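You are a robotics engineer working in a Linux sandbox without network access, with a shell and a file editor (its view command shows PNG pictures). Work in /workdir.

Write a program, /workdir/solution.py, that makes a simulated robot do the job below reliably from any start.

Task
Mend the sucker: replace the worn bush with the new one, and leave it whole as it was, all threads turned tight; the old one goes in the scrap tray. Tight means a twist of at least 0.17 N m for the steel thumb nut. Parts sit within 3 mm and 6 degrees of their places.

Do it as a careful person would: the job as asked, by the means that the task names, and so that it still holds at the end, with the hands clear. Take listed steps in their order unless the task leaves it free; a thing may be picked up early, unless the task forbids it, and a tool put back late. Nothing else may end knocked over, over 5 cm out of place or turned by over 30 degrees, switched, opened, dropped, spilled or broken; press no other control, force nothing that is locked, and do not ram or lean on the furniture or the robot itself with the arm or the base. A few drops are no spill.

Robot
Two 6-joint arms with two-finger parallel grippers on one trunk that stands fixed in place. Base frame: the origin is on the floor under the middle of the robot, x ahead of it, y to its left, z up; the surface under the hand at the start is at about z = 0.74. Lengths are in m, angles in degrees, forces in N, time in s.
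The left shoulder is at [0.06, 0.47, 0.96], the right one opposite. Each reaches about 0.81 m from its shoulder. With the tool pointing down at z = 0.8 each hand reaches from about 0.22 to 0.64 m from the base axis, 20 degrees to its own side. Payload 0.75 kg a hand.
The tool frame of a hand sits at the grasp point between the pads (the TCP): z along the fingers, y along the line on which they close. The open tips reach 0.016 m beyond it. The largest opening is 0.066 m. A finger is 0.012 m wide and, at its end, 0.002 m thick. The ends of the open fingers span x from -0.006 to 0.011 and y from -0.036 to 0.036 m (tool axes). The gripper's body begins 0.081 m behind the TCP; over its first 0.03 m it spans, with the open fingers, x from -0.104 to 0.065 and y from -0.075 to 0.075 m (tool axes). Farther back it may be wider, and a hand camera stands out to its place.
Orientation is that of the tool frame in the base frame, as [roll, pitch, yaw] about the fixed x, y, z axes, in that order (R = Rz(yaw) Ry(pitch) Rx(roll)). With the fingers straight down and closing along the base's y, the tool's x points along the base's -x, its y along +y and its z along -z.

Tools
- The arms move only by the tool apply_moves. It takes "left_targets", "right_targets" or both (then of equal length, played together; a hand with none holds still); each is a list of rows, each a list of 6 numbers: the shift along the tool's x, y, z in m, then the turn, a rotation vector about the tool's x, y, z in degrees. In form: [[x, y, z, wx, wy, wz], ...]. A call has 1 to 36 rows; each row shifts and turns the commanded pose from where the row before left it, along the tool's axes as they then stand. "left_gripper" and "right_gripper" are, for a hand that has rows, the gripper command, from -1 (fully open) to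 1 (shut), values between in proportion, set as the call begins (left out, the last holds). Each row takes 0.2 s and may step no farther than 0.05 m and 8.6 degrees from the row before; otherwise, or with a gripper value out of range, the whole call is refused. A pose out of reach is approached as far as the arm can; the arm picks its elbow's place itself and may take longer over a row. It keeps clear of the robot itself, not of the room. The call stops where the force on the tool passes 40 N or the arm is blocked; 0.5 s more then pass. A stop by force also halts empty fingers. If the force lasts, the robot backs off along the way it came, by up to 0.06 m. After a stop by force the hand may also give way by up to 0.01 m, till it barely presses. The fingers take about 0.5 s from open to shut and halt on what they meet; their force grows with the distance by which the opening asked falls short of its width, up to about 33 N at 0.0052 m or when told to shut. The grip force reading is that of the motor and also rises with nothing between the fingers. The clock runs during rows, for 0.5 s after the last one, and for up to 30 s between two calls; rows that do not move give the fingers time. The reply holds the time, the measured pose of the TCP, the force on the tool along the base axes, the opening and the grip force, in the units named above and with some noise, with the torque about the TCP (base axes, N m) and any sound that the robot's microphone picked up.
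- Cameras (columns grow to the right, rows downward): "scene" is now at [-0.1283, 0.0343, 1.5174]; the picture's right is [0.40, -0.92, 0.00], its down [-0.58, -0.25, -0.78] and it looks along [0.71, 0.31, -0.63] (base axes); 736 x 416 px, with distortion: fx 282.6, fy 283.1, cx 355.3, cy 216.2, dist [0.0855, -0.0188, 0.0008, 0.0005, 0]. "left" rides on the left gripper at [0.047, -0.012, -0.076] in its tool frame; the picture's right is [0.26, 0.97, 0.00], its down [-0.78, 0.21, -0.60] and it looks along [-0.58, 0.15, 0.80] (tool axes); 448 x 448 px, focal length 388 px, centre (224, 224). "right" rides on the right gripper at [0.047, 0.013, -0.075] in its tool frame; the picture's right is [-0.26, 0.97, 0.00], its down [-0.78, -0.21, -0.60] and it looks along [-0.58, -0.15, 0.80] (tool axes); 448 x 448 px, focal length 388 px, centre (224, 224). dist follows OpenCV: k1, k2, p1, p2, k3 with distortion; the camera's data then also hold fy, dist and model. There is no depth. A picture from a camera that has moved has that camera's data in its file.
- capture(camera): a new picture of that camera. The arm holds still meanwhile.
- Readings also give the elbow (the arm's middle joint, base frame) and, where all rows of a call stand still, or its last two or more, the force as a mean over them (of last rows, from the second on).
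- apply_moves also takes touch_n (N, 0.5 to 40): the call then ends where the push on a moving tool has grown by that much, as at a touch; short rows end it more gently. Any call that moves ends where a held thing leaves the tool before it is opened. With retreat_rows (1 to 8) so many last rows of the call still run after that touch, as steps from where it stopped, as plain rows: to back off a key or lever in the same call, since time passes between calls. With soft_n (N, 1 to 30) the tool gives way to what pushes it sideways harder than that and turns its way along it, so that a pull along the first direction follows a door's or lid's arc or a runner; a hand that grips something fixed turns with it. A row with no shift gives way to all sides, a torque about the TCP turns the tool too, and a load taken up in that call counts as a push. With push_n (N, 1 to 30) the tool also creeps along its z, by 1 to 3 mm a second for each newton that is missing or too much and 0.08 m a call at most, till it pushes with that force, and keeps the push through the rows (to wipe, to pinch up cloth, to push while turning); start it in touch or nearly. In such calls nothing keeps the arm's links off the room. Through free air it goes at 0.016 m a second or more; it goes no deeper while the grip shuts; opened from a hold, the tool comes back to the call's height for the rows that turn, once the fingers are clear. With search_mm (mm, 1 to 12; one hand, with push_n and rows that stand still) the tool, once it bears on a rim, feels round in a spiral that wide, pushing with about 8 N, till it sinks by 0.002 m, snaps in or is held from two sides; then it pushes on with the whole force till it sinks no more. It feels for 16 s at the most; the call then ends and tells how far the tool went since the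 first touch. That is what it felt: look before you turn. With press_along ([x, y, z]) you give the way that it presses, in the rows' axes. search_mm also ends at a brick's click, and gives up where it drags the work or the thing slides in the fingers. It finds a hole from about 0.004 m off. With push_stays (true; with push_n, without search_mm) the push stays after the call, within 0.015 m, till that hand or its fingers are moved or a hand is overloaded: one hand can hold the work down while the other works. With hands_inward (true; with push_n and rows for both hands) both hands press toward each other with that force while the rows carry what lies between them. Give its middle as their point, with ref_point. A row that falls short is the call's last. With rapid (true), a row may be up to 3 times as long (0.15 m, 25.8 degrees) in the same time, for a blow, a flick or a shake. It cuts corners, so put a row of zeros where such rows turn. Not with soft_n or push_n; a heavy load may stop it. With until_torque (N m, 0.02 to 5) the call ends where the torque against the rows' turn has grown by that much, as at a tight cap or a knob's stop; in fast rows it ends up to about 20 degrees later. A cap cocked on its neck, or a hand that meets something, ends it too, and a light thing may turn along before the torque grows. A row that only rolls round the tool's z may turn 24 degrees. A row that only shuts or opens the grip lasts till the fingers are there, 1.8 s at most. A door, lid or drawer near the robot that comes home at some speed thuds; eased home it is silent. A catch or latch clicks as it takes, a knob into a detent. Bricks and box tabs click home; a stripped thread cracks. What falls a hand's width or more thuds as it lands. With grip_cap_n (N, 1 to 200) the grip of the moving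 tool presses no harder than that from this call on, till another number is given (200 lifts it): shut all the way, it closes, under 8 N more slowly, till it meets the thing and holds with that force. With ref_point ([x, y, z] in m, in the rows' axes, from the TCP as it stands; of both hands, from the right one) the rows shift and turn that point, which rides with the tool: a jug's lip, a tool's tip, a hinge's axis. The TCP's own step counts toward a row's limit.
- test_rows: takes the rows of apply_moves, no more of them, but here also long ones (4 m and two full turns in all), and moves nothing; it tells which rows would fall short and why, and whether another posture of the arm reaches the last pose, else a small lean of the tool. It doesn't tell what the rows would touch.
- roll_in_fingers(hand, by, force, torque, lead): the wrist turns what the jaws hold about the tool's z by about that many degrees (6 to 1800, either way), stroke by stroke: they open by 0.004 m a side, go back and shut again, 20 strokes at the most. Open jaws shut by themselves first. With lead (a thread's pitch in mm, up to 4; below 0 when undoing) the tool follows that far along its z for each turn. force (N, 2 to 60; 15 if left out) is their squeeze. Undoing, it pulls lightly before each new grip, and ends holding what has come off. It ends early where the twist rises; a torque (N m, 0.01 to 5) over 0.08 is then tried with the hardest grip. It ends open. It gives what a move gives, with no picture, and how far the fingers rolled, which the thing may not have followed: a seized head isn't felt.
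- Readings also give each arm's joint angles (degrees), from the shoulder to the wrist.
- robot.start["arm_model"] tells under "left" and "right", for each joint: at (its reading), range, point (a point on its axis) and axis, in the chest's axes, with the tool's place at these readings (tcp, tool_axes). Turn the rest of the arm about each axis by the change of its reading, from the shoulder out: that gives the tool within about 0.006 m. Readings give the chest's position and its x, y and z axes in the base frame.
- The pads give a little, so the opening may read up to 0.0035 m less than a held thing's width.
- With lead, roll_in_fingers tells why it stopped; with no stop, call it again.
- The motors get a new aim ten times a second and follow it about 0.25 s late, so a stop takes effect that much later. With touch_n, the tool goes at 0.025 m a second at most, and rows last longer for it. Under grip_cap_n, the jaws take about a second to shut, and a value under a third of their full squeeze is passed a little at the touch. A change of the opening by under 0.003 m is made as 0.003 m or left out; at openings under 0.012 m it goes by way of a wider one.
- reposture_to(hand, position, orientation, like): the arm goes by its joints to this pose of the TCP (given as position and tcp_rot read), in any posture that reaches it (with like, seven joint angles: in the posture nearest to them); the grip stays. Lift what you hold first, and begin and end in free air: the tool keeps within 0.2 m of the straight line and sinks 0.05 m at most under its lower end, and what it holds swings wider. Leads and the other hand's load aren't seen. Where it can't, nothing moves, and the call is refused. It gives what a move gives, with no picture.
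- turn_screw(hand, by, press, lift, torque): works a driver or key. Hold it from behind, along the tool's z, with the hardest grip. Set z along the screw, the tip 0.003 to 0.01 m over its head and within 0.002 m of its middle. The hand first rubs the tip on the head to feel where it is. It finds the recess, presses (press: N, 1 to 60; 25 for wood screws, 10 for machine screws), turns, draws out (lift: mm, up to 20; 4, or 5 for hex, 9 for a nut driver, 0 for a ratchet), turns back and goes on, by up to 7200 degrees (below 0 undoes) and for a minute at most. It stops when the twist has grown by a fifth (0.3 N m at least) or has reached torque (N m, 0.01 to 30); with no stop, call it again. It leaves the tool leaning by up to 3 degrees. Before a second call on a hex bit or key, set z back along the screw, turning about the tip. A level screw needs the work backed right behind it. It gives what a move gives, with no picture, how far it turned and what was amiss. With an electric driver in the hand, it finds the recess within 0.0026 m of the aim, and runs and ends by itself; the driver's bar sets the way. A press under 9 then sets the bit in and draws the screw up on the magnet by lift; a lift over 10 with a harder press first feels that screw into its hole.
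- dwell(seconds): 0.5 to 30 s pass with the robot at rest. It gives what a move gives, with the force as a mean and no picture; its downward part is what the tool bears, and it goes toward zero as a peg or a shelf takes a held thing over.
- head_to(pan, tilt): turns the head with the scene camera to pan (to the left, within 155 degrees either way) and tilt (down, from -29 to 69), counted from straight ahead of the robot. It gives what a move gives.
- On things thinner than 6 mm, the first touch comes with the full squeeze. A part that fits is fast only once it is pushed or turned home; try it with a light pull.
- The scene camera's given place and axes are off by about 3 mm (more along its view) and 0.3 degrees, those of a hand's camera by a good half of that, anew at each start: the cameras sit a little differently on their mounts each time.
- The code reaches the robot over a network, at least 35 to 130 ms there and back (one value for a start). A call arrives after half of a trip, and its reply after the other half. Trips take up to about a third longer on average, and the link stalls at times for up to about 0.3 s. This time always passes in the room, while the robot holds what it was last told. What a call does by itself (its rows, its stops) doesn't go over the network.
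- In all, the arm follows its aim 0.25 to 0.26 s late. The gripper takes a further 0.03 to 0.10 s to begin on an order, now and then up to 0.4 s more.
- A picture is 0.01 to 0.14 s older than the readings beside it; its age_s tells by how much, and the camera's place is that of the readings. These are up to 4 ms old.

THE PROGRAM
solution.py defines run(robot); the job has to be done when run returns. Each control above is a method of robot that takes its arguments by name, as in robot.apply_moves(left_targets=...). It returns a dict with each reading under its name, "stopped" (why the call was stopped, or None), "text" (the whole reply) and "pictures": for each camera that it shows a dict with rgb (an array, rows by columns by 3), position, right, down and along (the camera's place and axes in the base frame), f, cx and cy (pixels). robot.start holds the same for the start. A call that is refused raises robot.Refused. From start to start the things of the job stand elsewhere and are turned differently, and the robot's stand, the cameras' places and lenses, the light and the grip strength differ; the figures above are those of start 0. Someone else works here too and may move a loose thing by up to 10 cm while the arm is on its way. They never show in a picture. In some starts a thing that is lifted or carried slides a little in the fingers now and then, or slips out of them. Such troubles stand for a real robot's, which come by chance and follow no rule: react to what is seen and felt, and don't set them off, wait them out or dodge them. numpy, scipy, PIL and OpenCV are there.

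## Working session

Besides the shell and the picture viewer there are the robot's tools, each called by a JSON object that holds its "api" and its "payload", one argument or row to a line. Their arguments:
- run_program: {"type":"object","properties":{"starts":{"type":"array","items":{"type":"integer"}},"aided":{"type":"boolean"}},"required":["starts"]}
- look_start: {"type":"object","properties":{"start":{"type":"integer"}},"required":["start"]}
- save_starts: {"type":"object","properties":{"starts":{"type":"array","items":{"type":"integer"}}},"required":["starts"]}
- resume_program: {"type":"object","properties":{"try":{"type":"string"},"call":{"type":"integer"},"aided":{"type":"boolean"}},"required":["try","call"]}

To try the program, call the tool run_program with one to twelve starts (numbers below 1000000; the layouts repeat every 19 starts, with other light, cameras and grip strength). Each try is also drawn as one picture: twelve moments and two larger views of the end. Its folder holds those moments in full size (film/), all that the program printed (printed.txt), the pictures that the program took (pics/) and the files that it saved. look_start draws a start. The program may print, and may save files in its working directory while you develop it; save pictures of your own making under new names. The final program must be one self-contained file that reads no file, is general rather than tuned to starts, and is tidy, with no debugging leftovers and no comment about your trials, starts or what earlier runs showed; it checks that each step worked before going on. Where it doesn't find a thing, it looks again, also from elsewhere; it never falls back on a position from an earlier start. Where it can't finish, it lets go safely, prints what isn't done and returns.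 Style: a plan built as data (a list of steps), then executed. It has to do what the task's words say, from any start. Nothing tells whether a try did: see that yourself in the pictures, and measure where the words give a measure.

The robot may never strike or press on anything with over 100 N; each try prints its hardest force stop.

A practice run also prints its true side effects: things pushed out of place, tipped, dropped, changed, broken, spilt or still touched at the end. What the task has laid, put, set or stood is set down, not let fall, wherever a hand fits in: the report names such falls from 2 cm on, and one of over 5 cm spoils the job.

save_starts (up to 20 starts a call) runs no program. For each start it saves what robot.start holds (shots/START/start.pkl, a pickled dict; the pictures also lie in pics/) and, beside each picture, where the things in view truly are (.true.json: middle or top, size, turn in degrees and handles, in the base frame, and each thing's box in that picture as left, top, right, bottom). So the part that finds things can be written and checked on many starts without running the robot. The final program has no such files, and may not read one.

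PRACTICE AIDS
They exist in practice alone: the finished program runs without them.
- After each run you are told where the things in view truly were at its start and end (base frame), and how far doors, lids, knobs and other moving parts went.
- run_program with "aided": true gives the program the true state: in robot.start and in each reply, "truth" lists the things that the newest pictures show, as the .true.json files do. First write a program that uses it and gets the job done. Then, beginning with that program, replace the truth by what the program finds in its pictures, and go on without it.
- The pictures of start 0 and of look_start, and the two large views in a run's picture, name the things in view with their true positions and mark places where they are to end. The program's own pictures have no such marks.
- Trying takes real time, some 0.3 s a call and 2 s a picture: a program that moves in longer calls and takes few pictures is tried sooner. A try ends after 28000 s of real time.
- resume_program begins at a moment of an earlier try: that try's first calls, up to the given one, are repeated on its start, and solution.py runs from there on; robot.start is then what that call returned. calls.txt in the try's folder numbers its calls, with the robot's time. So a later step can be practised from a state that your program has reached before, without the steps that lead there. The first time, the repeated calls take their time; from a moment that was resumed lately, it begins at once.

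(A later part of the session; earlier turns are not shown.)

{"api": "run_program", "payload": {
  "starts": [0],
  "aided": true
}}

```text
start 0: the program ran to its end; ended at 17 s after 23 calls; force stops 0; side effects: none; picture: runs/002_start0/film.png
truly, at the start (base frame, m): sucker piston middle [0.509, 0.255, 0.802], turned -45.0 degrees; new bush middle [0.333, 0.271, 0.755], turned 20.0 degrees; blue cover plate middle [0.509, 0.255, 0.804], turned -45.0 degrees; white spacer ring middle [0.509, 0.255, 0.832], turned -45.0 degrees; steel thumb nut middle [0.477, 0.286, 0.814], turned -45.0 degrees; steel thumb nut middle [0.541, 0.223, 0.814], turned -45.0 degrees; red sucker cup middle [0.509, 0.255, 0.847], turned -45.0 degrees; worn bush middle [0.509, 0.255, 0.793], turned -45.0 degrees; scrap tray top [0.516, -0.134, 0.744], turned -56.0 degrees; scrap tray middle [0.516, -0.134, 0.752], turned -56.0 degrees
truly, at the end (base frame, m): new bush middle [0.333, 0.271, 0.755], turned 20.0 degrees; blue cover plate middle [0.509, 0.255, 0.804], turned -45.0 degrees; steel thumb nut middle [0.541, 0.223, 0.814], turned -45.0 degrees; red sucker cup middle [0.509, 0.255, 0.847], turned -45.0 degrees; scrap tray top [0.516, -0.134, 0.744], turned -56.0 degrees; scrap tray middle [0.516, -0.134, 0.752], turned -56.0 degrees
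's z of: [240.0, -100.0]
chest position: [0.0001, 0.0002, 0.96]
chest axes: [[1.0, 0.0, 0.0], [0.0, 1.0, 0.0], [0.0, 0.0, 1.0]]
head pan, tilt: [23.6, 39.2]
taken
dict_keys(['stopped', 'text', 'taken', 'truth', 'pictures'])
[{'name': 'sucker piston', 'centre': [0.509, 0.255, 0.802], 'size': [0.024, 0.024, 0.093], 'yaw': -45.0, 'tilt': 0, 'foot_top_z': [0.756, 0.849]}, {'name': 'new bush', 'centre': [0.333, 0.271, 0.755], 'size': [0.034, 0.032, 0.03], 'yaw': 20.0, 'tilt': 0, 'foot_top_z': [0.74, 0.77]}, {'name': 'blue cover plate', 'centre': [0.509, 0.255, 0.804], 'size': [0.116, 0.038, 0.008], 'yaw': -45.0, 'tilt': 0, 'foot_top_z': [0.8, 0.808]}, {'name': 'white spacer ring', 'centre': [0.509, 0.255, 0.832], 'size': [0.018, 0.017, 0.013], 'yaw': -45.0, 'tilt': 0, 'foot_top_z': [0.825, 0.838]}, {'name': 'steel thumb nut', 'centre': [0.477, 0.286, 0.814], 'size': [0.024, 0.024, 0.012], 'yaw': -45.0, 'tilt': 0, 'foot_top_z': [0.808, 0.82]}, {'name': 'steel thumb nut', 'centre': [0.541, 0.223, 0.814], 'size': [0.024, 0.024, 0.012], 'yaw': -45.0, 'tilt': 0, 'foot_top_z': [0.808, 0.82]}, {'name': 'red sucker cup', 'centre': [0.509, 0.255, 0.847], 'size': [0.032, 0.032, 0.017], 'yaw': -45.0, 'tilt': 0, 'foot_top_z': [0.839, 0.856]}, {'name': 'worn bush', 'centre': [0.509, 0.255, 0.793], 'size': [0.034, 0.032, 0.03], 'yaw': -45.0, 'tilt': 0, 'foot_top_z': [0.778, 0.808]}, {'name': 'scrap tray', 'top': [0.516, -0.134, 0.744], 'size': [0.12, 0.09], 'yaw': -56.0}, {'name': 'scrap tray', 'centre': [0.516, -0.134, 0.752], 'size': [0.13, 0.1, 0.025], 'yaw': -56.0, 'tilt': 0, 'foot_top_z': [0.74, 0.765]}, {'name': 'leaflet', 'centre': [0.749, 0.534, 0.873], 'size': [0.42, 0.193, 0.265], 'yaw': -44.0, 'tilt': 0, 'foot_top_z': [0.74, 1.005]}]
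go [0.56 0.28 0.96] err [-5.3 -0.2 -2.3] [-0.04  0.9  -0.02] None []
go [0.6  0.22 0.96] err [-1.4  1.4 -1.9] [ 0.01  0.47 -0.03] None []
go [0.56 0.34 0.96] err [ 1.7 -0.4 -8.7] [-0.1   1.33  0.3 ] None []
go [0.5  0.25 0.96] err [1.  1.8 0.3] [ 0.21 -0.07 -0.2 ] None []
go [0.49 0.24 0.9 ] err [2.9 0.3 5.2] [-0.07 -0.35 -0.1 ] None []
go [0.509 0.255 0.89 ] err [-2.4  2.   0.6] [0.21 0.5  0.1 ] None []
go [0.44 0.19 0.86] err [ 1.3 -0.8 -6.8] [ 0.71  0.99 -0.2 ] None []
go [0.44 0.19 0.81] err [ 3.  -1.9  5.5] [-0.62 -0.05  0.03] None []
go [0.33 0.27 0.85] err [ 2.3 -3.2 -2.8] [ 0.3 -0.  -0.3] None []
go [0.3  0.27 0.79] err [ 4.3 -1.5  5.2] [-0.2 -0.5 -0.2] None []
go [0.3  0.27 0.9 ] err [-1.9  2.6 -5.7] [ 0.7  0.5 -0.2] None []
```

```bash
cd /workdir; ls runs/002_start0 runs/002_start0/pics; sed -n 18,42p runs/002_start0/printed.txt | cut -c1-300; cat runs/002_start0/calls.txt | cut -c1-150 | head; python3 - <<'E'
from PIL import Image
import glob
fs=sorted(glob.glob('runs/002_start0/pics/*left.png'))
print(fs)
M=Image.new('RGB',(1800,1800))
for k,f in enumerate(fs[1:5]):
    M.paste(Image.open(f).rotate(180).resize((900,900),Image.LANCZOS),((k%2)*900,(k//2)*900))
M.save('v/a.png')
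E
```

```text
runs/002_start0:
calls.txt
film
film.png
pics
printed.txt
solution.py

runs/002_start0/pics:
000_left.json
000_left.png
000_right.json
000_right.png
000_scene.json
000_scene.png
002_left.json
002_left.png
004_left.json
004_left.png
006_left.json
006_left.png
009_left.json
009_left.png
011_left.json
011_left.png
013_left.json
013_left.png
015_left.json
015_left.png
017_left.json
017_left.png
020_left.json
020_left.png
022_left.json
022_left.png
024_left.json
024_left.png
chest position: [0.0001, 0.0002, 0.96]
chest axes: [[1.0, 0.0, 0.0], [0.0, 1.0, 0.0], [0.0, 0.0, 1.0]]
head pan, tilt: [23.6, 39.2]
go [0.45 0.25 1.  ] err [-2.4  1.  -1.4] [-0.05  0.41  0.04] None []
clock: 1.8
left_position: [0.4476, 0.251, 0.9986]
left_tcp_rot: [179.9, 24.6, -160.0]
left_ft_force: [-8.8, 8.1, -2.2]
left_torque: [0.04, 0.22, 0.08]
left_gripper_width: 0.0659
left_grip_force: 0.2
left_joint angles: [38.7, 8.7, 0.0, 94.3, -23.0, 65.6, 66.1]
left_elbow: [0.1409, 0.405, 1.2481]
right_position: [0.2881, 0.0073, 1.0019]
right_tcp_rot: [-179.1, -0.4, -179.8]
right_ft_force: [7.2, 14.7, 5.8]
right_torque: [-0.33, 0.05, 0.01]
right_gripper_width: 0.0659
right_grip_force: 0.1
right_joint angles: [64.5, 39.4, 0.0, 41.6, 0.0, 100.1, 64.3]
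right_elbow: [0.162, -0.257, 1.154]
left joints allow a turn about the tool's z of: [240.0, -100.0]
chest position: [0.0001, 0.0002, 0.96]
chest axes: [[1.0, 0.0, 0.0], [0.0, 1.0, 0.0], [0.0, 0.0, 1.0]]
head pan, tilt: [23.6, 39.2]
1 1.8 s apply_moves
2 1.8 s capture
3 3.4 s apply_moves
4 3.4 s capture
5 4.6 s apply_moves
6 4.6 s capture
7 6.2 s apply_moves
8 6.2 s capture
9 7.8 s apply_moves
10 7.8 s capture
['runs/002_start0/pics/000_left.png', 'runs/002_start0/pics/002_left.png', 'runs/002_start0/pics/004_left.png', 'runs/002_start0/pics/006_left.png', 'runs/002_start0/pics/009_left.png', 'runs/002_start0/pics/011_left.png', 'runs/002_start0/pics/013_left.png', 'runs/002_start0/pics/015_left.png', 'runs/002_start0/pics/017_left.png', 'runs/002_start0/pics/020_left.png', 'runs/002_start0/pics/022_left.png', 'runs/002_start0/pics/024_left.png']
```

View /workdir/v/a.png

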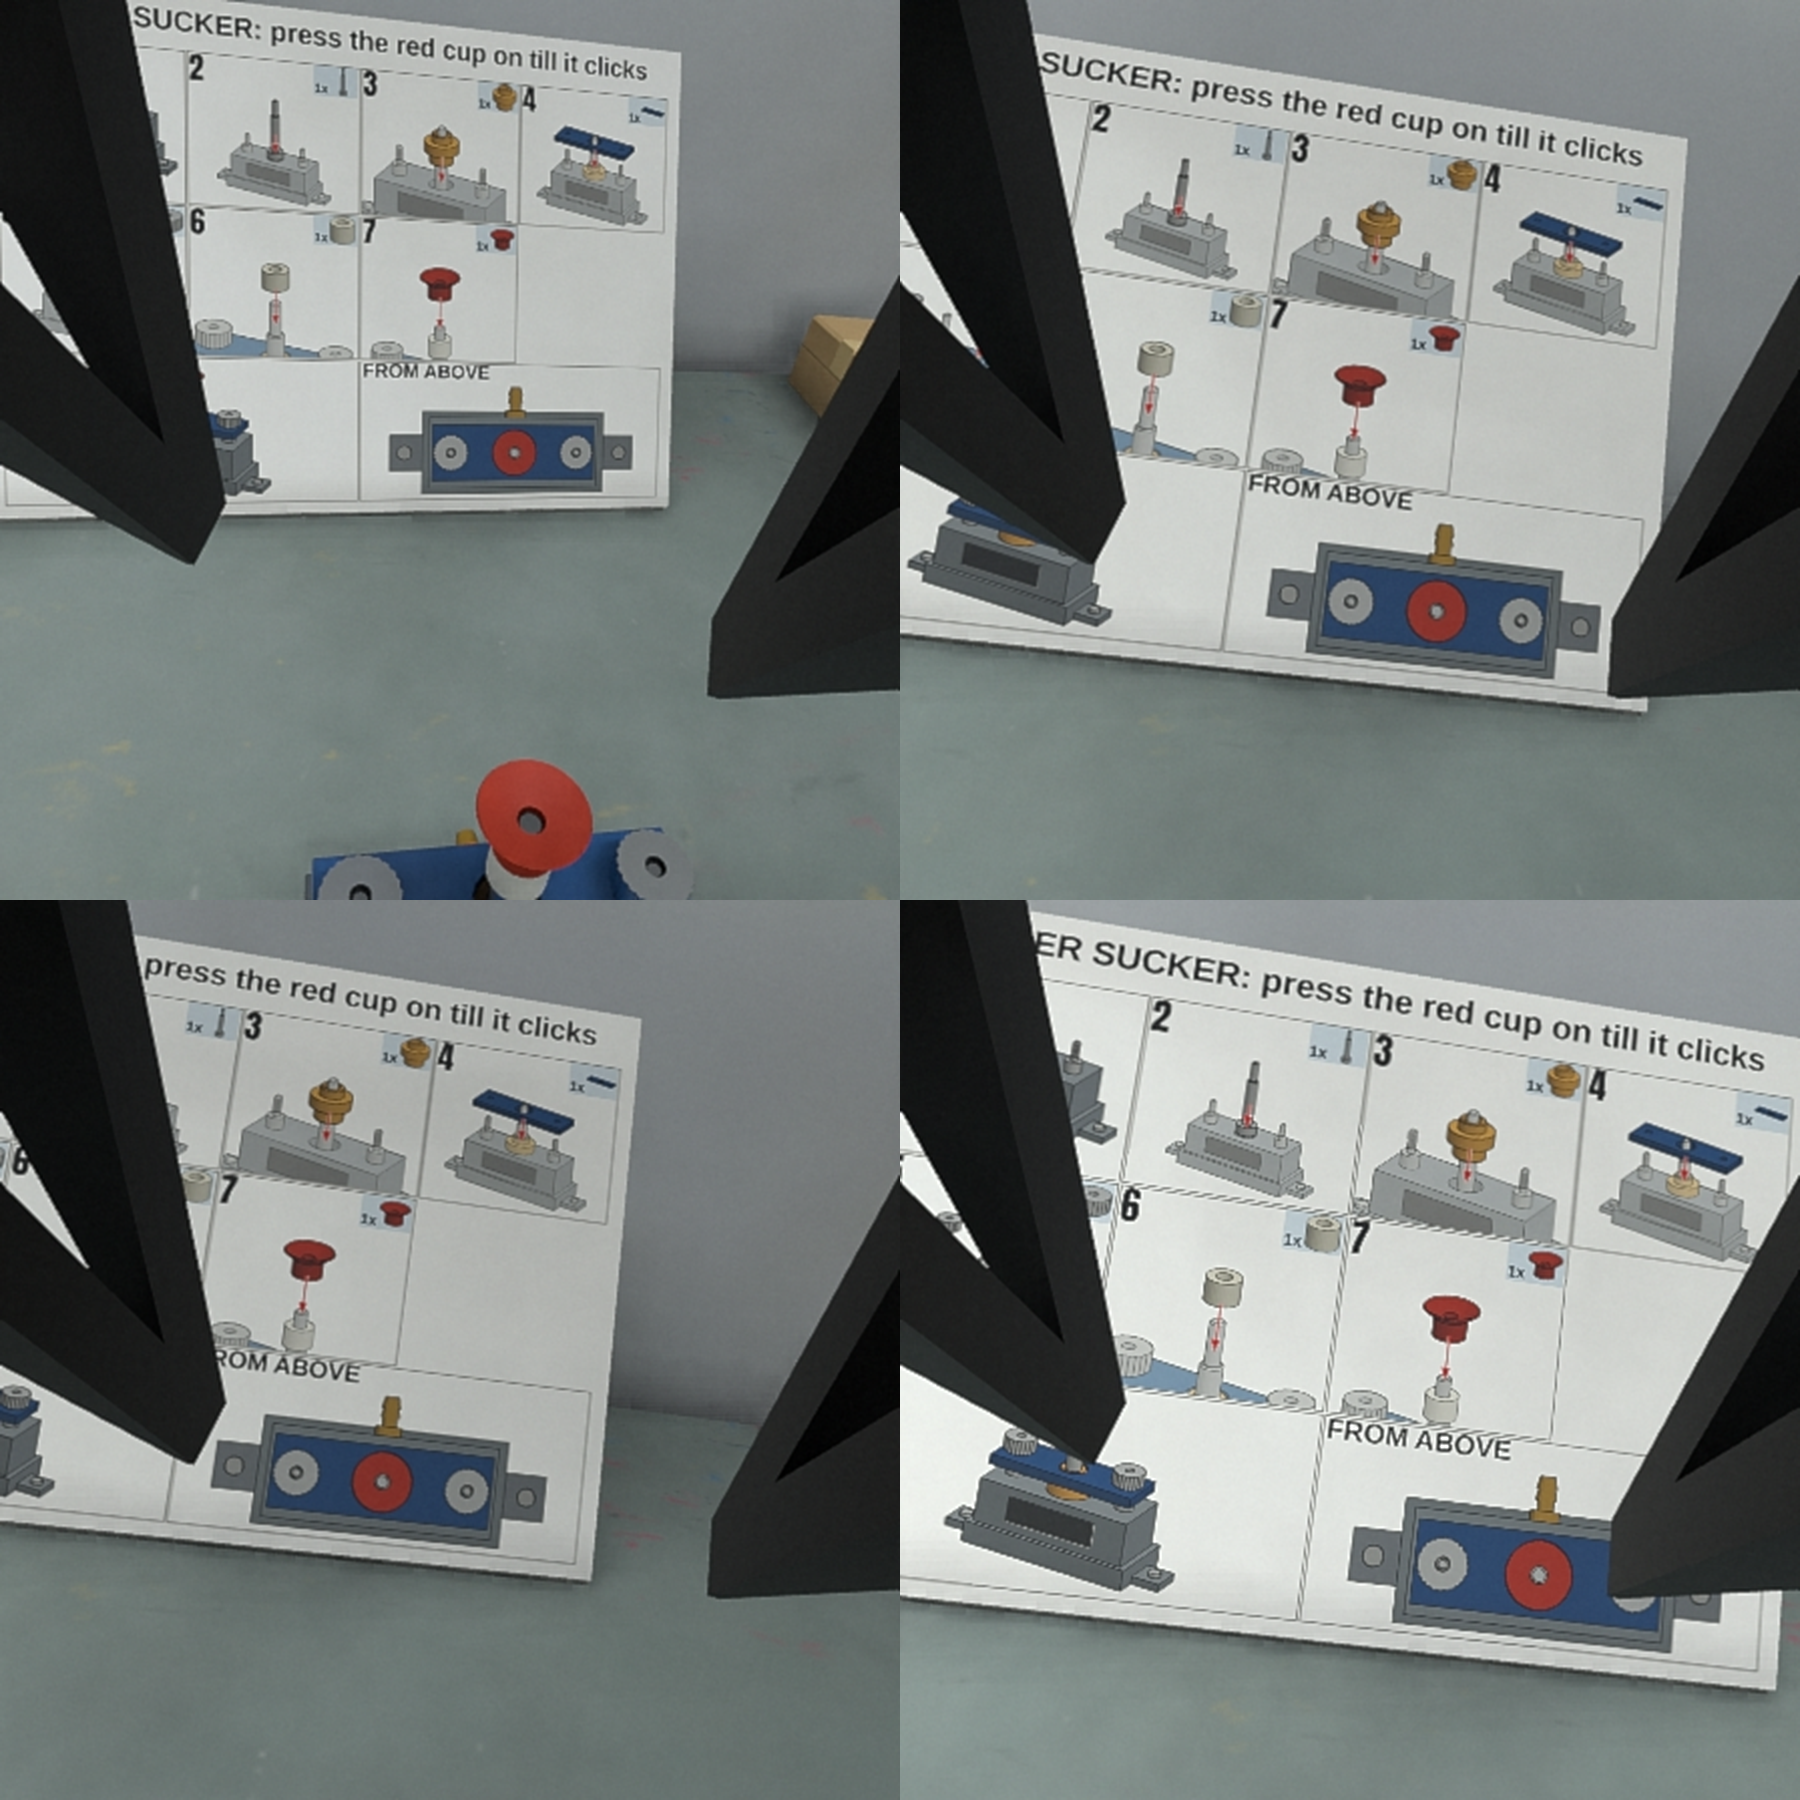

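```bash
cd /workdir; python3 - <<'E'
from PIL import Image
import glob
fs=sorted(glob.glob('runs/002_start0/pics/*left.png'))
M=Image.new('RGB',(2010,1340))
for k,f in enumerate([fs[i] for i in (5,6,7,8,9,10)]):
    M.paste(Image.open(f).rotate(180).resize((670,670),Image.LANCZOS),((k%3)*670,(k//3)*670))
M.save('v/a.png')
E
```

```text
(no output)
```

View /workdir/v/a.png

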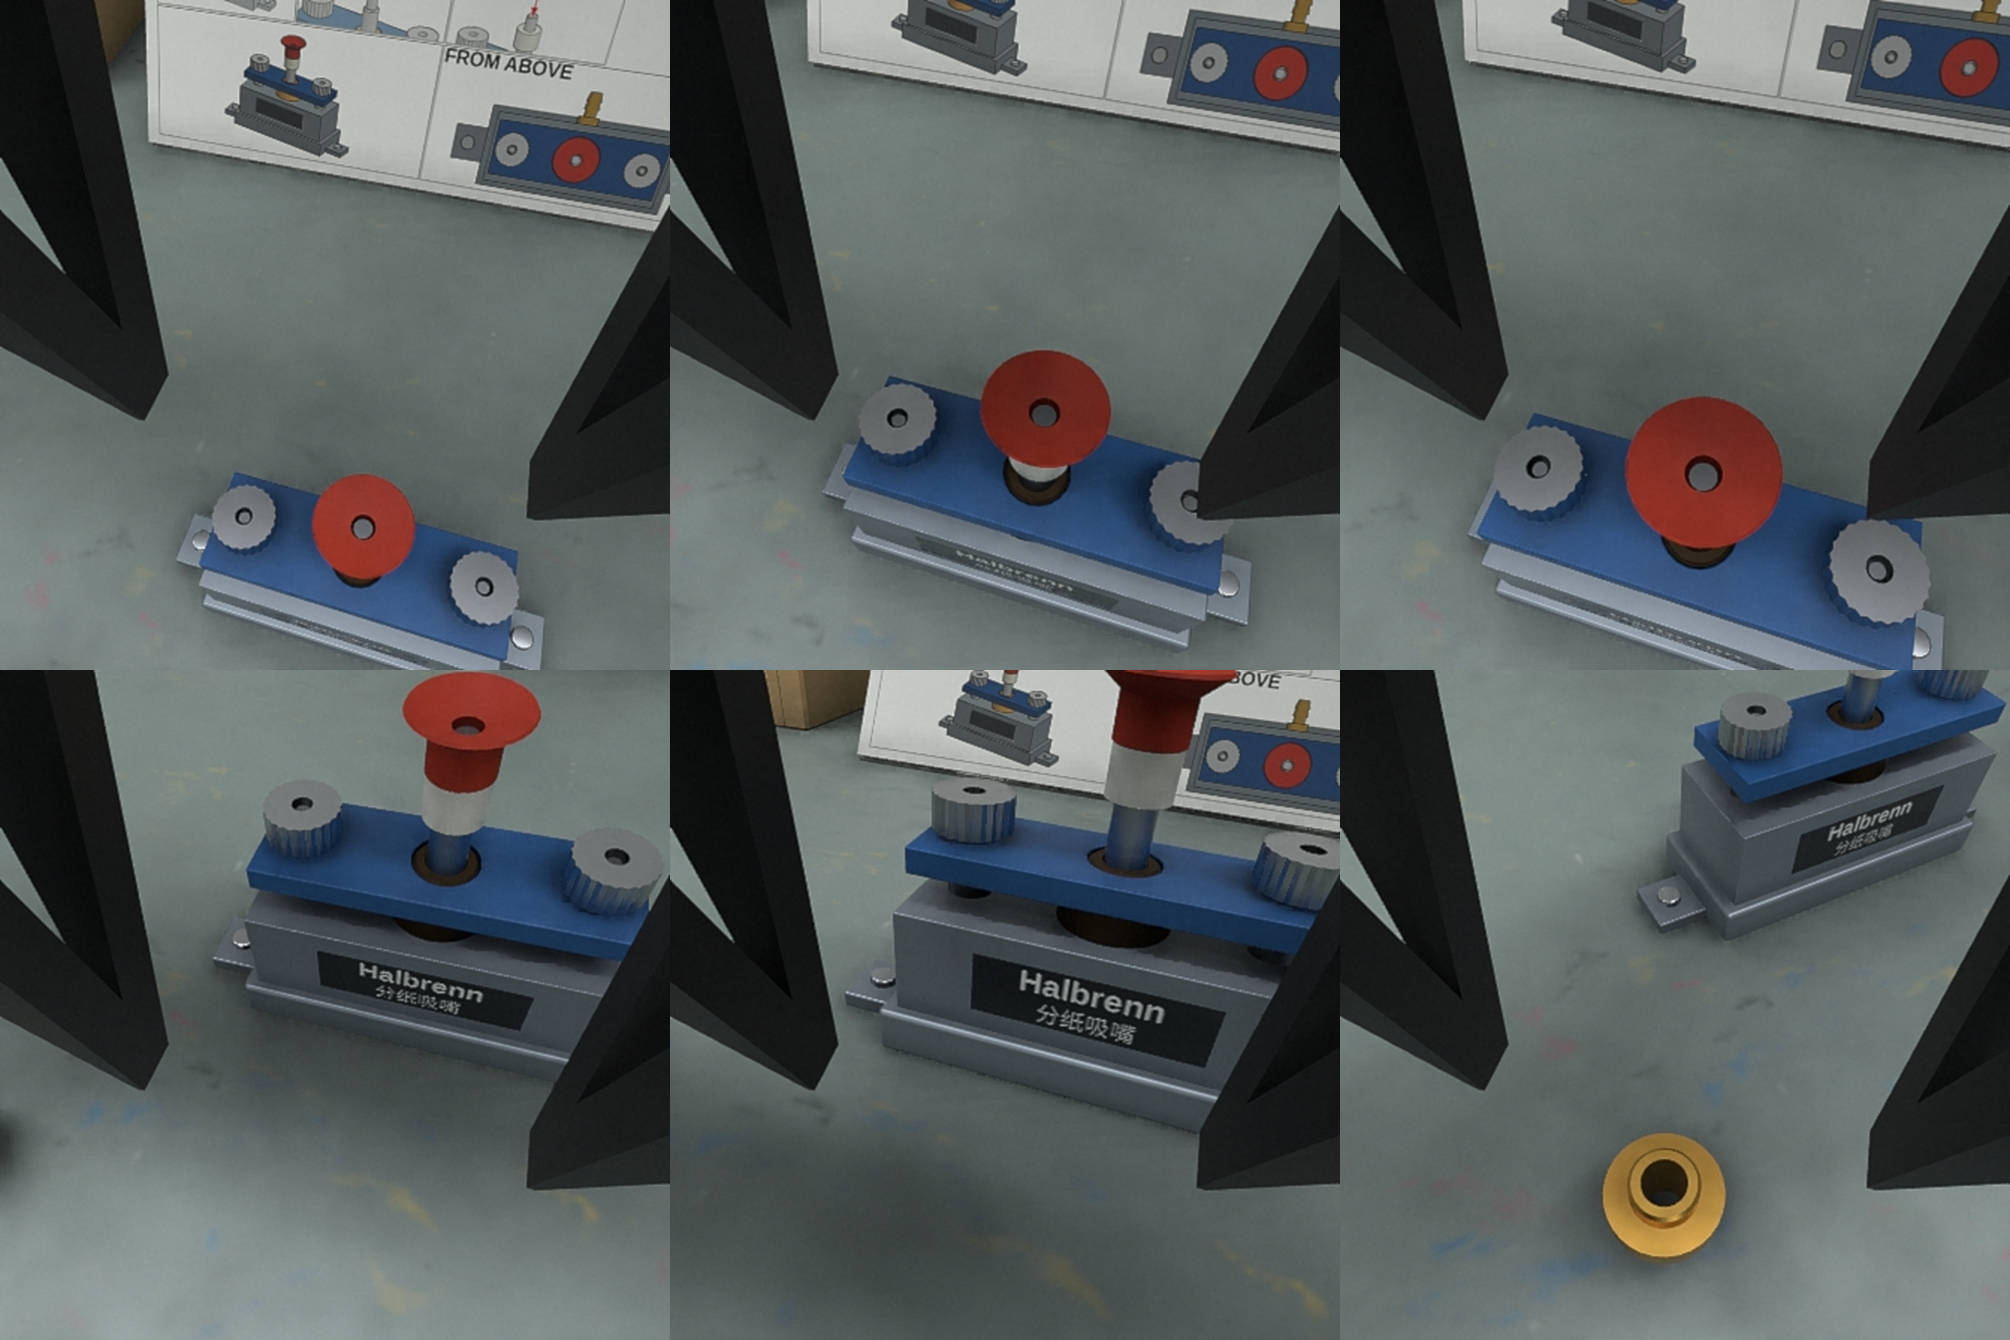

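```bash
cd /workdir; mkdir -p src; cat > src/base0.py <<'E'
import numpy as np, pickle, json
from scipy.spatial.transform import Rotation as Rot
np.set_printoptions(suppress=True,linewidth=170,precision=4)
def rpy(a): return Rot.from_euler('xyz',a,degrees=True).as_matrix()
def pose(R,p):
    T=np.eye(4);T[:3,:3]=R;T[:3,3]=p;return T
def inv(T): return pose(T[:3,:3].T,-T[:3,:3].T@T[:3,3])
def rotvec(R): return Rot.from_matrix(R).as_rotvec()
def expm(w): return Rot.from_rotvec(w).as_matrix()
def down(yaw,tilt=0):
    return rpy([0,0,yaw])@rpy([0,-tilt,0])@np.diag([-1.,1,-1])
J6=[0,1,3,4,5,6]
class Kin:
    def __init__(s,start,side):
        m=start['arm_model'][side]; c=np.array(start['chest position']); A=np.array(start['chest axes']).T
        s.q0=np.radians(m['at'])[J6]; s.range=np.radians(m['range'])[J6]
        s.pts=np.array(m['point'])[J6]@A.T+c; ax=np.array(m['axis'])[J6]@A.T; s.ax=ax/np.linalg.norm(ax,axis=1)[:,None]
        s.T0=pose(Rot.from_matrix(A@np.array(m['tool_axes']).T).as_matrix(),A@m['tcp']+c)
    def fk(s,q,jac=False):
        T=np.eye(4);ax=[];pt=[]
        for a,p,d in zip(s.ax,s.pts,q-s.q0):
            ax.append(T[:3,:3]@a);pt.append(T[:3,:3]@p+T[:3,3])
            R=expm(a*d);T=T@pose(R,p-R@p)
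        T=T@s.T0
        if not jac: return T
        ax=np.array(ax);pt=np.array(pt)
        return T,np.vstack([np.cross(ax,T[:3,3]-pt).T,ax.T]),pt
    def ik(s,T,q):
        q=q.copy()
        for i in range(30):
            F,J,_=s.fk(q,True)
            e=np.r_[T[:3,3]-F[:3,3],rotvec(T[:3,:3]@F[:3,:3].T)]
            if np.abs(e).max()<1e-6:break
            d=np.linalg.solve(J.T@J+1e-6*np.eye(6),J.T@e); q+=d*min(1,0.3/np.abs(d).max())
        return q
class Arm:
    def __init__(s,robot,side,log):
        s.r=robot;s.side=side;s.last=robot.start;s.log=log
        s.kin=Kin(robot.start,side)
        s.cmd=s.read()
    def read(s):
        return pose(rpy(s.last[s.side+'_tcp_rot']),s.last[s.side+'_position'])
    def q(s): return s.kin.ik(s.read(),np.radians(s.last[s.side+'_joint angles'])[J6])
    def go(s,T,step=0.03,grip=None,hold=0,n=1,**kw):
        p,R=T[:3,3],T[:3,:3];p0,Rc=s.cmd[:3,3],s.cmd[:3,:3]
        rv=rotvec(Rc.T@R)
        n=max(n,int(np.ceil(max(np.linalg.norm(p-p0)/step,np.degrees(np.linalg.norm(rv))/8))))
        rows=[]
        for i in range(n):
            rows.append(list(Rc.T@(p-p0)/n)+list(np.degrees(rv)/n)); Rc=Rc@expm(rv/n)
        rows+=[[0.]*6]*hold
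        if grip is not None: kw[s.side+'_gripper']=grip
        s.last=s.r.apply_moves(**{s.side+'_targets':rows},**kw)
        s.cmd=T.copy()
        s.log.append(dict(kind='move',side=s.side,cmd=T.copy(),rep={k:v for k,v in s.last.items() if k!='pictures'}))
        return s.last
    def snap(s,cam=None,tag=''):
        r=s.r.capture(camera=cam or s.side)
        s.log.append(dict(kind='pic',side=s.side,cam=cam or s.side,tag=tag,pic=r['pictures'][cam or s.side],truth=r.get('truth'),rep={k:v for k,v in s.last.items() if k!='pictures'},cmd=s.cmd.copy()))
        return r
E
cat > src/e1.py <<'E'
def run(robot):
    log=[dict(kind='start',rep=robot.start)]
    L=Arm(robot,'left',log);R=Arm(robot,'right',log)
    th={t['name']:t for t in robot.start['truth'] if 'centre' in t}
    c=np.array(th['blue cover plate']['centre']);yaw=th['blue cover plate']['yaw']
    L.go(pose(down(-30,10),c+[-0.03,0,0.12]))
    q=L.kin.ik(L.cmd,L.q())
    # joint steps
    for j in range(6):
        for d in [0.2]*6+[-0.2]*12+[0.2]*6:
            q[j]+=np.radians(d); L.go(L.kin.fk(q)); log[-1]['qc']=q.copy(); log[-1]['j']=j
    rng=np.random.default_rng(0)
    for y,t,dx,dz in [(0,10,.03,.15),(0,25,.07,.08),(30,20,.05,.09),(-30,10,.02,.09),(-60,15,.04,.09),(-90,20,.03,.1),(-90,20,.07,.08),(-120,20,.03,.09),(-30,25,.08,.03),(0,30,.08,.02),(-30,0,.03,.09),(-30,10,.06,.2)]:
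        d=np.array([np.cos(np.radians(y)),np.sin(np.radians(y)),0])
        L.go(pose(L.cmd[:3,:3],[*L.cmd[:2,3],max(L.cmd[2,3],0.9)]))
        L.go(pose(down(y,t),c-d*dx+[0,0,max(dz,.1)]))
        L.go(pose(down(y,t),c-d*dx+[0,0,dz])); L.snap()
    # gripper portrait
    for y in (0,-90,90):
        L.go(pose(down(y,0),[0.36,0.2,0.95]))
        R.go(pose(down(90,53),[0.347,-0.02,1.0])); R.snap()
    pickle.dump(log,open('log.pkl','wb'))
E
cat src/base0.py src/e1.py > solution.py
```

```text
(no output)
```

{"api": "run_program", "payload": {
  "starts": [1],
  "aided": true
}}

```text
start 1: the program ran to its end; ended at 164 s after 202 calls; force stops 0; side effects: none; picture: runs/003_start1/film.png
truly, at the start (base frame, m): new bush middle [0.515, 0.053, 0.755], turned 96.0 degrees; blue cover plate middle [0.54, 0.17, 0.804], turned -90.0 degrees; steel thumb nut middle [0.54, 0.215, 0.814], turned -90.0 degrees; steel thumb nut middle [0.54, 0.125, 0.814], turned -90.0 degrees; red sucker cup middle [0.54, 0.17, 0.847], turned -90.0 degrees; scrap tray top [0.27, -0.11, 0.744], turned -101.0 degrees; scrap tray middle [0.27, -0.11, 0.752], turned -101.0 degrees
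truly, at the end (base frame, m): sucker piston middle [0.54, 0.17, 0.802], turned -90.0 degrees; new bush middle [0.515, 0.053, 0.755], turned 96.0 degrees; blue cover plate middle [0.54, 0.17, 0.804], turned -90.0 degrees; white spacer ring middle [0.54, 0.17, 0.832], turned -90.0 degrees; steel thumb nut middle [0.54, 0.215, 0.814], turned -90.0 degrees; steel thumb nut middle [0.54, 0.125, 0.814], turned -90.0 degrees; red sucker cup middle [0.54, 0.17, 0.847], turned -90.0 degrees; worn bush middle [0.54, 0.17, 0.793], turned -90.0 degrees; scrap tray top [0.27, -0.11, 0.744], turned -101.0 degrees; scrap tray middle [0.27, -0.11, 0.752], turned -101.0 degrees
```

```bash
cd /workdir; ls runs/003_start1; python3 - <<'E'
exec(open('src/base0.py').read())
log=pickle.load(open('runs/003_start1/log.pkl','rb'))
K=Kin(log[0]['rep'],'left')
q=K.q0.copy()
rows={}
for e in log[1:]:
    if e['kind']!='move' or e['side']!='left': continue
    r=e['rep'];T=pose(rpy(r['left_tcp_rot']),r['left_position'])
    qr=np.radians(r['left_joint angles'])[J6]
    F=K.fk(qr)
    q=K.ik(T,qr);qc=K.ik(e['cmd'],qr)
    if 'j' in e:
        rows.setdefault(e['j'],[]).append((np.degrees(qc[e['j']]),np.degrees(q[e['j']]),np.degrees(q-qc)))
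    else: print('fk err',np.round((F[:3,3]-T[:3,3])*1000,1),'q',np.round(np.degrees(q),1),'q-qc',np.round(np.degrees(q-qc),2),r['left_ft_force'])
for j,v in rows.items():
    v0=v[0][0]
    print(j,'cmd',np.round([a[0]-v0 for a in v],1));print('  q  ',np.round([a[1]-v0 for a in v],2)); print('   end',np.round(v[-1][2],2))
from PIL import Image
P=[e['pic']['rgb'] for e in log if e['kind']=='pic']
M=np.vstack([np.hstack([p[::-1,::-1] for p in P[i:i+5]]) for i in (0,5,10)])
Image.fromarray(M).resize((1900,1140),Image.LANCZOS).save('v/a.png')
E
```

```text
calls.txt
film
film.png
log.pkl
pics
printed.txt
solution.py
fk err [-0.1 -0.3 -0.1] q [33.9 32.2 69.7 -1.3 68.5  4.3] q-qc [-0.06 -0.52  0.99 -0.52 -0.12  0.24] [-13.1, 8.0, -1.1]
fk err [ 0.   0.3 -0.5] q [34.  32.9 69.  -1.3 68.6  3.9] q-qc [ 0.07  0.24  0.26 -0.54 -0.07 -0.22] [4.4, -2.8, 1.5]
fk err [0.2 0.3 0.3] q [36.  32.9 63.3 -6.3 76.2 36.7] q-qc [ 0.12 -0.16  1.02 -0.29 -0.42 -0.02] [-10.6, 8.6, -3.3]
fk err [0.2 0.2 0.1] q [36.  32.9 63.3 -6.3 76.2 36.7] q-qc [ 0.11 -0.18  1.02 -0.28 -0.39 -0.03] [-9.9, 8.3, -3.9]
fk err [0.2 0.2 0.1] q [36.  32.9 63.3 -6.3 76.2 36.7] q-qc [ 0.11 -0.18  1.02 -0.28 -0.39 -0.03] [-11.2, 9.1, -4.6]
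fk err [ 0.2 -0.1  0.6] q [ 42.7  23.8  92.7 -22.7  48.1  55.6] q-qc [ 0.05  0.92  0.32 -0.15 -0.04  0.23] [11.7, -10.1, -2.7]
fk err [ 0.1 -0.3  0.2] q [ 42.7  24.   93.8 -24.   45.7  57.1] q-qc [ 0.03 -0.61 -0.08 -0.24  0.47  0.09] [-0.7, -0.5, 5.2]
fk err [-0.1 -0.1 -0.3] q [ 42.7  24.1  93.2 -23.4  47.4  55.9] q-qc [ 0.05  0.86  0.49 -0.56 -0.11  0.27] [-1.5, 1.3, -5.0]
fk err [ 0.2  0.2 -0.3] q [ 43.5  37.2  66.9 -20.8  71.3  79. ] q-qc [-0.03 -0.2   0.67 -0.62 -0.32 -0.15] [-12.2, 12.0, -0.4]
fk err [ 0.4  0.  -0.2] q [ 43.5  37.8  66.8 -20.8  70.5  79.4] q-qc [-0.04 -0.18 -0.35 -0.42  0.22 -0.26] [1.1, -1.9, 4.7]
fk err [-0.2  0.4 -0.8] q [ 43.6  37.8  66.8 -20.8  71.   79.5] q-qc [ 0.05  0.16  0.23 -0.53 -0.09  0.16] [-3.6, 4.3, -1.0]
fk err [-0.1 -0.4 -0.2] q [32.3 34.7 70.  -1.  65.9  3. ] q-qc [ 0.11 -0.05  0.93 -0.6  -0.36  0.66] [-7.7, 4.8, -3.1]
fk err [ 0.2  0.2 -0.5] q [32.2 34.9 69.7 -0.8 65.2  2.7] q-qc [ 0.01 -0.4  -0.32 -0.38  0.53  0.36] [-0.6, -0.4, 4.2]
fk err [ 0.2  0.2 -0.1] q [32.2 35.  69.7 -0.8 65.4  2.7] q-qc [ 0.   -0.05  0.32 -0.37 -0.26  0.35] [-0.3, 0.3, -0.3]
fk err [ 0.2  0.2 -0. ] q [ 27.   31.2  78.1   8.8  59.6 -36.4] q-qc [ 0.09  1.15  0.13 -0.61 -0.11  0.61] [15.7, -9.1, -2.6]
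fk err [ 0.3 -0.   0.1] q [ 27.   31.2  78.8   9.   58.2 -36.7] q-qc [ 0.06  0.5  -0.08 -0.54  0.09  0.57] [9.8, -4.2, 1.3]
fk err [0.1 0.4 0.3] q [ 27.   31.2  78.8   9.   58.7 -36.7] q-qc [ 0.09  0.92  0.47 -0.45 -0.37  0.42] [1.1, -2.0, -4.9]
fk err [ 0.2  0.2 -0. ] q [ 22.8  36.8  66.9  18.9  69.3 -72.7] q-qc [ 0.   -0.43  0.53 -0.68 -0.17  0.4 ] [-15.5, 6.0, -0.8]
fk err [ 0.1  0.4 -0.7] q [ 22.8  36.9  66.8  19.   69.5 -72.8] q-qc [ 0.   -0.38  0.4  -0.65  0.03  0.32] [-16.1, 6.4, -0.6]
fk err [ 0.1  0.4 -0.7] q [ 22.8  36.9  66.8  19.   69.5 -72.8] q-qc [ 0.   -0.38  0.4  -0.65  0.03  0.32] [-16.3, 6.3, -1.4]
fk err [0.1 0.2 0.1] q [ 18.6  35.3  72.3  19.8  68.4 -77.8] q-qc [-0.02  1.04  0.49 -0.5  -0.24  0.15] [18.4, -6.6, -1.3]
fk err [ 0.3  0.3 -0. ] q [ 18.7  35.3  73.6  20.1  65.9 -78.9] q-qc [ 0.03 -0.26  0.04 -0.63  0.03  0.26] [4.0, -1.6, 3.6]
fk err [-0.   0.3 -0.4] q [ 18.6  35.3  72.7  20.   67.8 -78.3] q-qc [ 0.01  0.79  0.52 -0.37 -0.28 -0.07] [-5.6, 2.1, -4.5]
fk err [ 0.4  0.3 -0.2] q [ 22.1  50.7  41.4  19.5  90.6 -97.7] q-qc [-0.06 -0.47  0.72 -0.29 -0.35  0.42] [-20.9, 9.6, -2.1]
fk err [ 0.4  0.3 -0. ] q [ 22.   51.2  42.5  19.5  89.3 -98.7] q-qc [-0.09 -0.15  0.2  -0.21  0.02 -0.  ] [7.0, -2.2, 3.6]
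fk err [0.5 0.2 0.3] q [ 22.   51.   42.   19.5  89.9 -98.6] q-qc [-0.09 -0.2   0.63 -0.22 -0.3  -0.23] [-18.4, 7.3, -2.4]
fk err [-0.1 -0.2 -0.4] q [ 32.7  17.2 102.9  -2.   36.2   3.9] q-qc [-0.15  1.12 -0.37  0.    0.35 -0.31] [12.1, -7.2, -3.2]
fk err [ 0.3  0.1 -0.3] q [ 32.9  23.5 106.7  -3.5  24.6   5.6] q-qc [ 0.09 -0.05 -0.48 -0.61  0.25  0.44] [2.0, -0.4, 4.6]
fk err [-0.1 -0.3  0.1] q [ 32.7  17.7 104.2  -2.4  34.6   4.2] q-qc [-0.1   1.3   0.67 -0.34 -0.55 -0.04] [2.3, -1.0, -8.6]
fk err [ 0.  -0.2 -0. ] q [ 45.   20.3  98.5 -31.3  43.5  64.4] q-qc [-0.   -0.18  0.48 -0.58 -0.12  0.27] [-6.7, 8.1, 1.4]
fk err [-0.3 -0.3 -0.2] q [ 44.9  28.6 101.6 -40.6  34.   76.2] q-qc [-0.05 -0.42 -0.23 -0.85  0.47  0.61] [1.3, -1.7, 4.2]
fk err [-0.2 -0.2  0.3] q [ 45.   21.4  99.9 -32.3  42.5  65.7] q-qc [ 0.01  0.62  1.58 -1.17 -0.57  1.04] [0.1, 0.0, -6.5]
fk err [ 0.1  0.1 -0.2] q [32.1 39.8 59.3 -0.6 80.9  2.6] q-qc [ 0.   -0.6   0.82 -0.61 -0.29  0.5 ] [-14.6, 9.1, -1.8]
fk err [-0.2  0.1  0. ] q [32.1 40.2 59.5 -0.5 79.9  2.4] q-qc [-0.02 -0.57 -0.21 -0.53  0.3   0.38] [1.8, -0.4, 4.2]
fk err [0.3 0.1 0.2] q [32.1 40.1 59.6 -0.5 80.3  2.5] q-qc [ 0.   -0.38  0.65 -0.51 -0.25  0.39] [-12.8, 8.8, -2.6]
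fk err [-0.2 -0.2 -0.1] q [32.5 24.6 68.7 -0.7 78.   2.6] q-qc [ 0.06  1.67 -0.75 -0.28  0.29  0.22] [16.1, -10.3, 2.2]
fk err [-0.3 -0.1 -0.2] q [32.5 24.6 68.7 -0.7 78.   2.6] q-qc [ 0.06  1.7  -0.72 -0.28  0.33  0.22] [17.2, -10.0, 2.2]
fk err [ 0.2  0.2 -0.3] q [41.8 12.7 96.2 -0.5 71.9 41.4] q-qc [-0.17  1.16 -0.21 -0.57 -0.2  -0.49] [10.8, -9.5, -0.2]
fk err [ 0.3  0.3 -0.2] q [ 42.   12.4  96.5  -0.6  71.8 -47.6] q-qc [-0.06  0.86  0.08 -0.55 -0.33  0.42] [10.9, -10.3, 0.1]
fk err [ 0.3 -0.  -0. ] q [ 42.   12.1  96.8  -0.6  71.7 131.8] q-qc [ 0.05  0.66  0.34 -0.64 -0.32 -0.14] [5.1, -4.5, -2.2]
0 cmd [ 0.   0.2  0.4  0.6  0.8  1.   0.8  0.6  0.4  0.2  0.  -0.2 -0.4 -0.6 -0.8 -1.  -1.2 -1.4 -1.2 -1.  -0.8 -0.6 -0.4 -0.2]
  q   [-0.11  0.11  0.31  0.36  0.74  0.97  0.97  0.75  0.57  0.4   0.27  0.04 -0.24 -0.36 -0.59 -0.83 -0.93 -1.24 -1.24 -1.09 -0.86 -0.61 -0.47 -0.16]
   end [ 0.04  0.25 -0.37 -0.53  0.25  0.23]
1 cmd [ 0.   0.2  0.4  0.6  0.8  1.   0.8  0.6  0.4  0.2 -0.  -0.2 -0.4 -0.6 -0.8 -1.  -1.2 -1.4 -1.2 -1.  -0.8 -0.6 -0.4 -0.2]
  q   [ 0.1   0.09  0.25  0.4   0.49  0.46  0.63  0.57  0.57  0.53  0.53  0.57  0.56  0.54  0.54  0.53  0.43  0.01  0.01 -0.01  0.05  0.06  0.03  0.08]
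   end [ 0.03  0.28  0.23 -0.42 -0.08  0.29]
2 cmd [ 0.   0.2  0.4  0.6  0.8  1.   0.8  0.6  0.4  0.2 -0.  -0.2 -0.4 -0.6 -0.8 -1.  -1.2 -1.4 -1.2 -1.  -0.8 -0.6 -0.4 -0.2]
  q   [ 0.26  0.29  0.66  0.75  1.17  1.29  1.12  0.97  0.99  0.7   0.14  0.16  0.14 -0.07 -0.54 -0.57 -0.59 -0.88 -0.88 -0.81 -0.78 -0.52 -0.52  0.01]
   end [ 0.06  0.27  0.21 -0.33  0.05  0.39]
3 cmd [ 0.   0.2  0.4  0.6  0.8  1.   0.8  0.6  0.4  0.2 -0.  -0.2 -0.4 -0.6 -0.8 -1.  -1.2 -1.4 -1.2 -1.  -0.8 -0.6 -0.4 -0.2]
  q   [-0.53 -0.53 -0.02 -0.03  0.39  0.39  0.39  0.45  0.44 -0.06 -0.06 -0.47 -0.69 -0.69 -1.21 -1.21 -1.21 -1.73 -1.72 -1.3  -1.3  -1.3  -0.92 -0.92]
   end [ 0.08  0.25  0.21 -0.72 -0.01  0.25]
4 cmd [ 0.   0.2  0.4  0.6  0.8  1.   0.8  0.6  0.4  0.2  0.  -0.2 -0.4 -0.6 -0.8 -1.  -1.2 -1.4 -1.2 -1.  -0.8 -0.6 -0.4 -0.2]
  q   [-0.14 -0.15  0.2   0.09  0.49  0.75  0.74  0.74  0.44  0.45  0.45 -0.07 -0.05 -0.45 -0.43 -0.71 -0.71 -1.14 -1.13 -1.13 -1.02 -1.05 -0.49 -0.49]
   end [ 0.07  0.2   0.23 -0.54 -0.29  0.27]
5 cmd [ 0.   0.2  0.4  0.6  0.8  1.   0.8  0.6  0.4  0.2 -0.  -0.2 -0.4 -0.6 -0.8 -1.  -1.2 -1.4 -1.2 -1.  -0.8 -0.6 -0.4 -0.2]
  q   [ 0.07  0.43  0.43  0.44  0.86  0.8   0.8   0.82  0.82  0.38  0.38  0.23  0.23 -0.1  -0.25 -0.25 -0.58 -0.83 -0.83 -0.83 -1.   -0.3  -0.42 -0.42]
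   end [ 0.07  0.24  0.26 -0.54 -0.07 -0.22]
```

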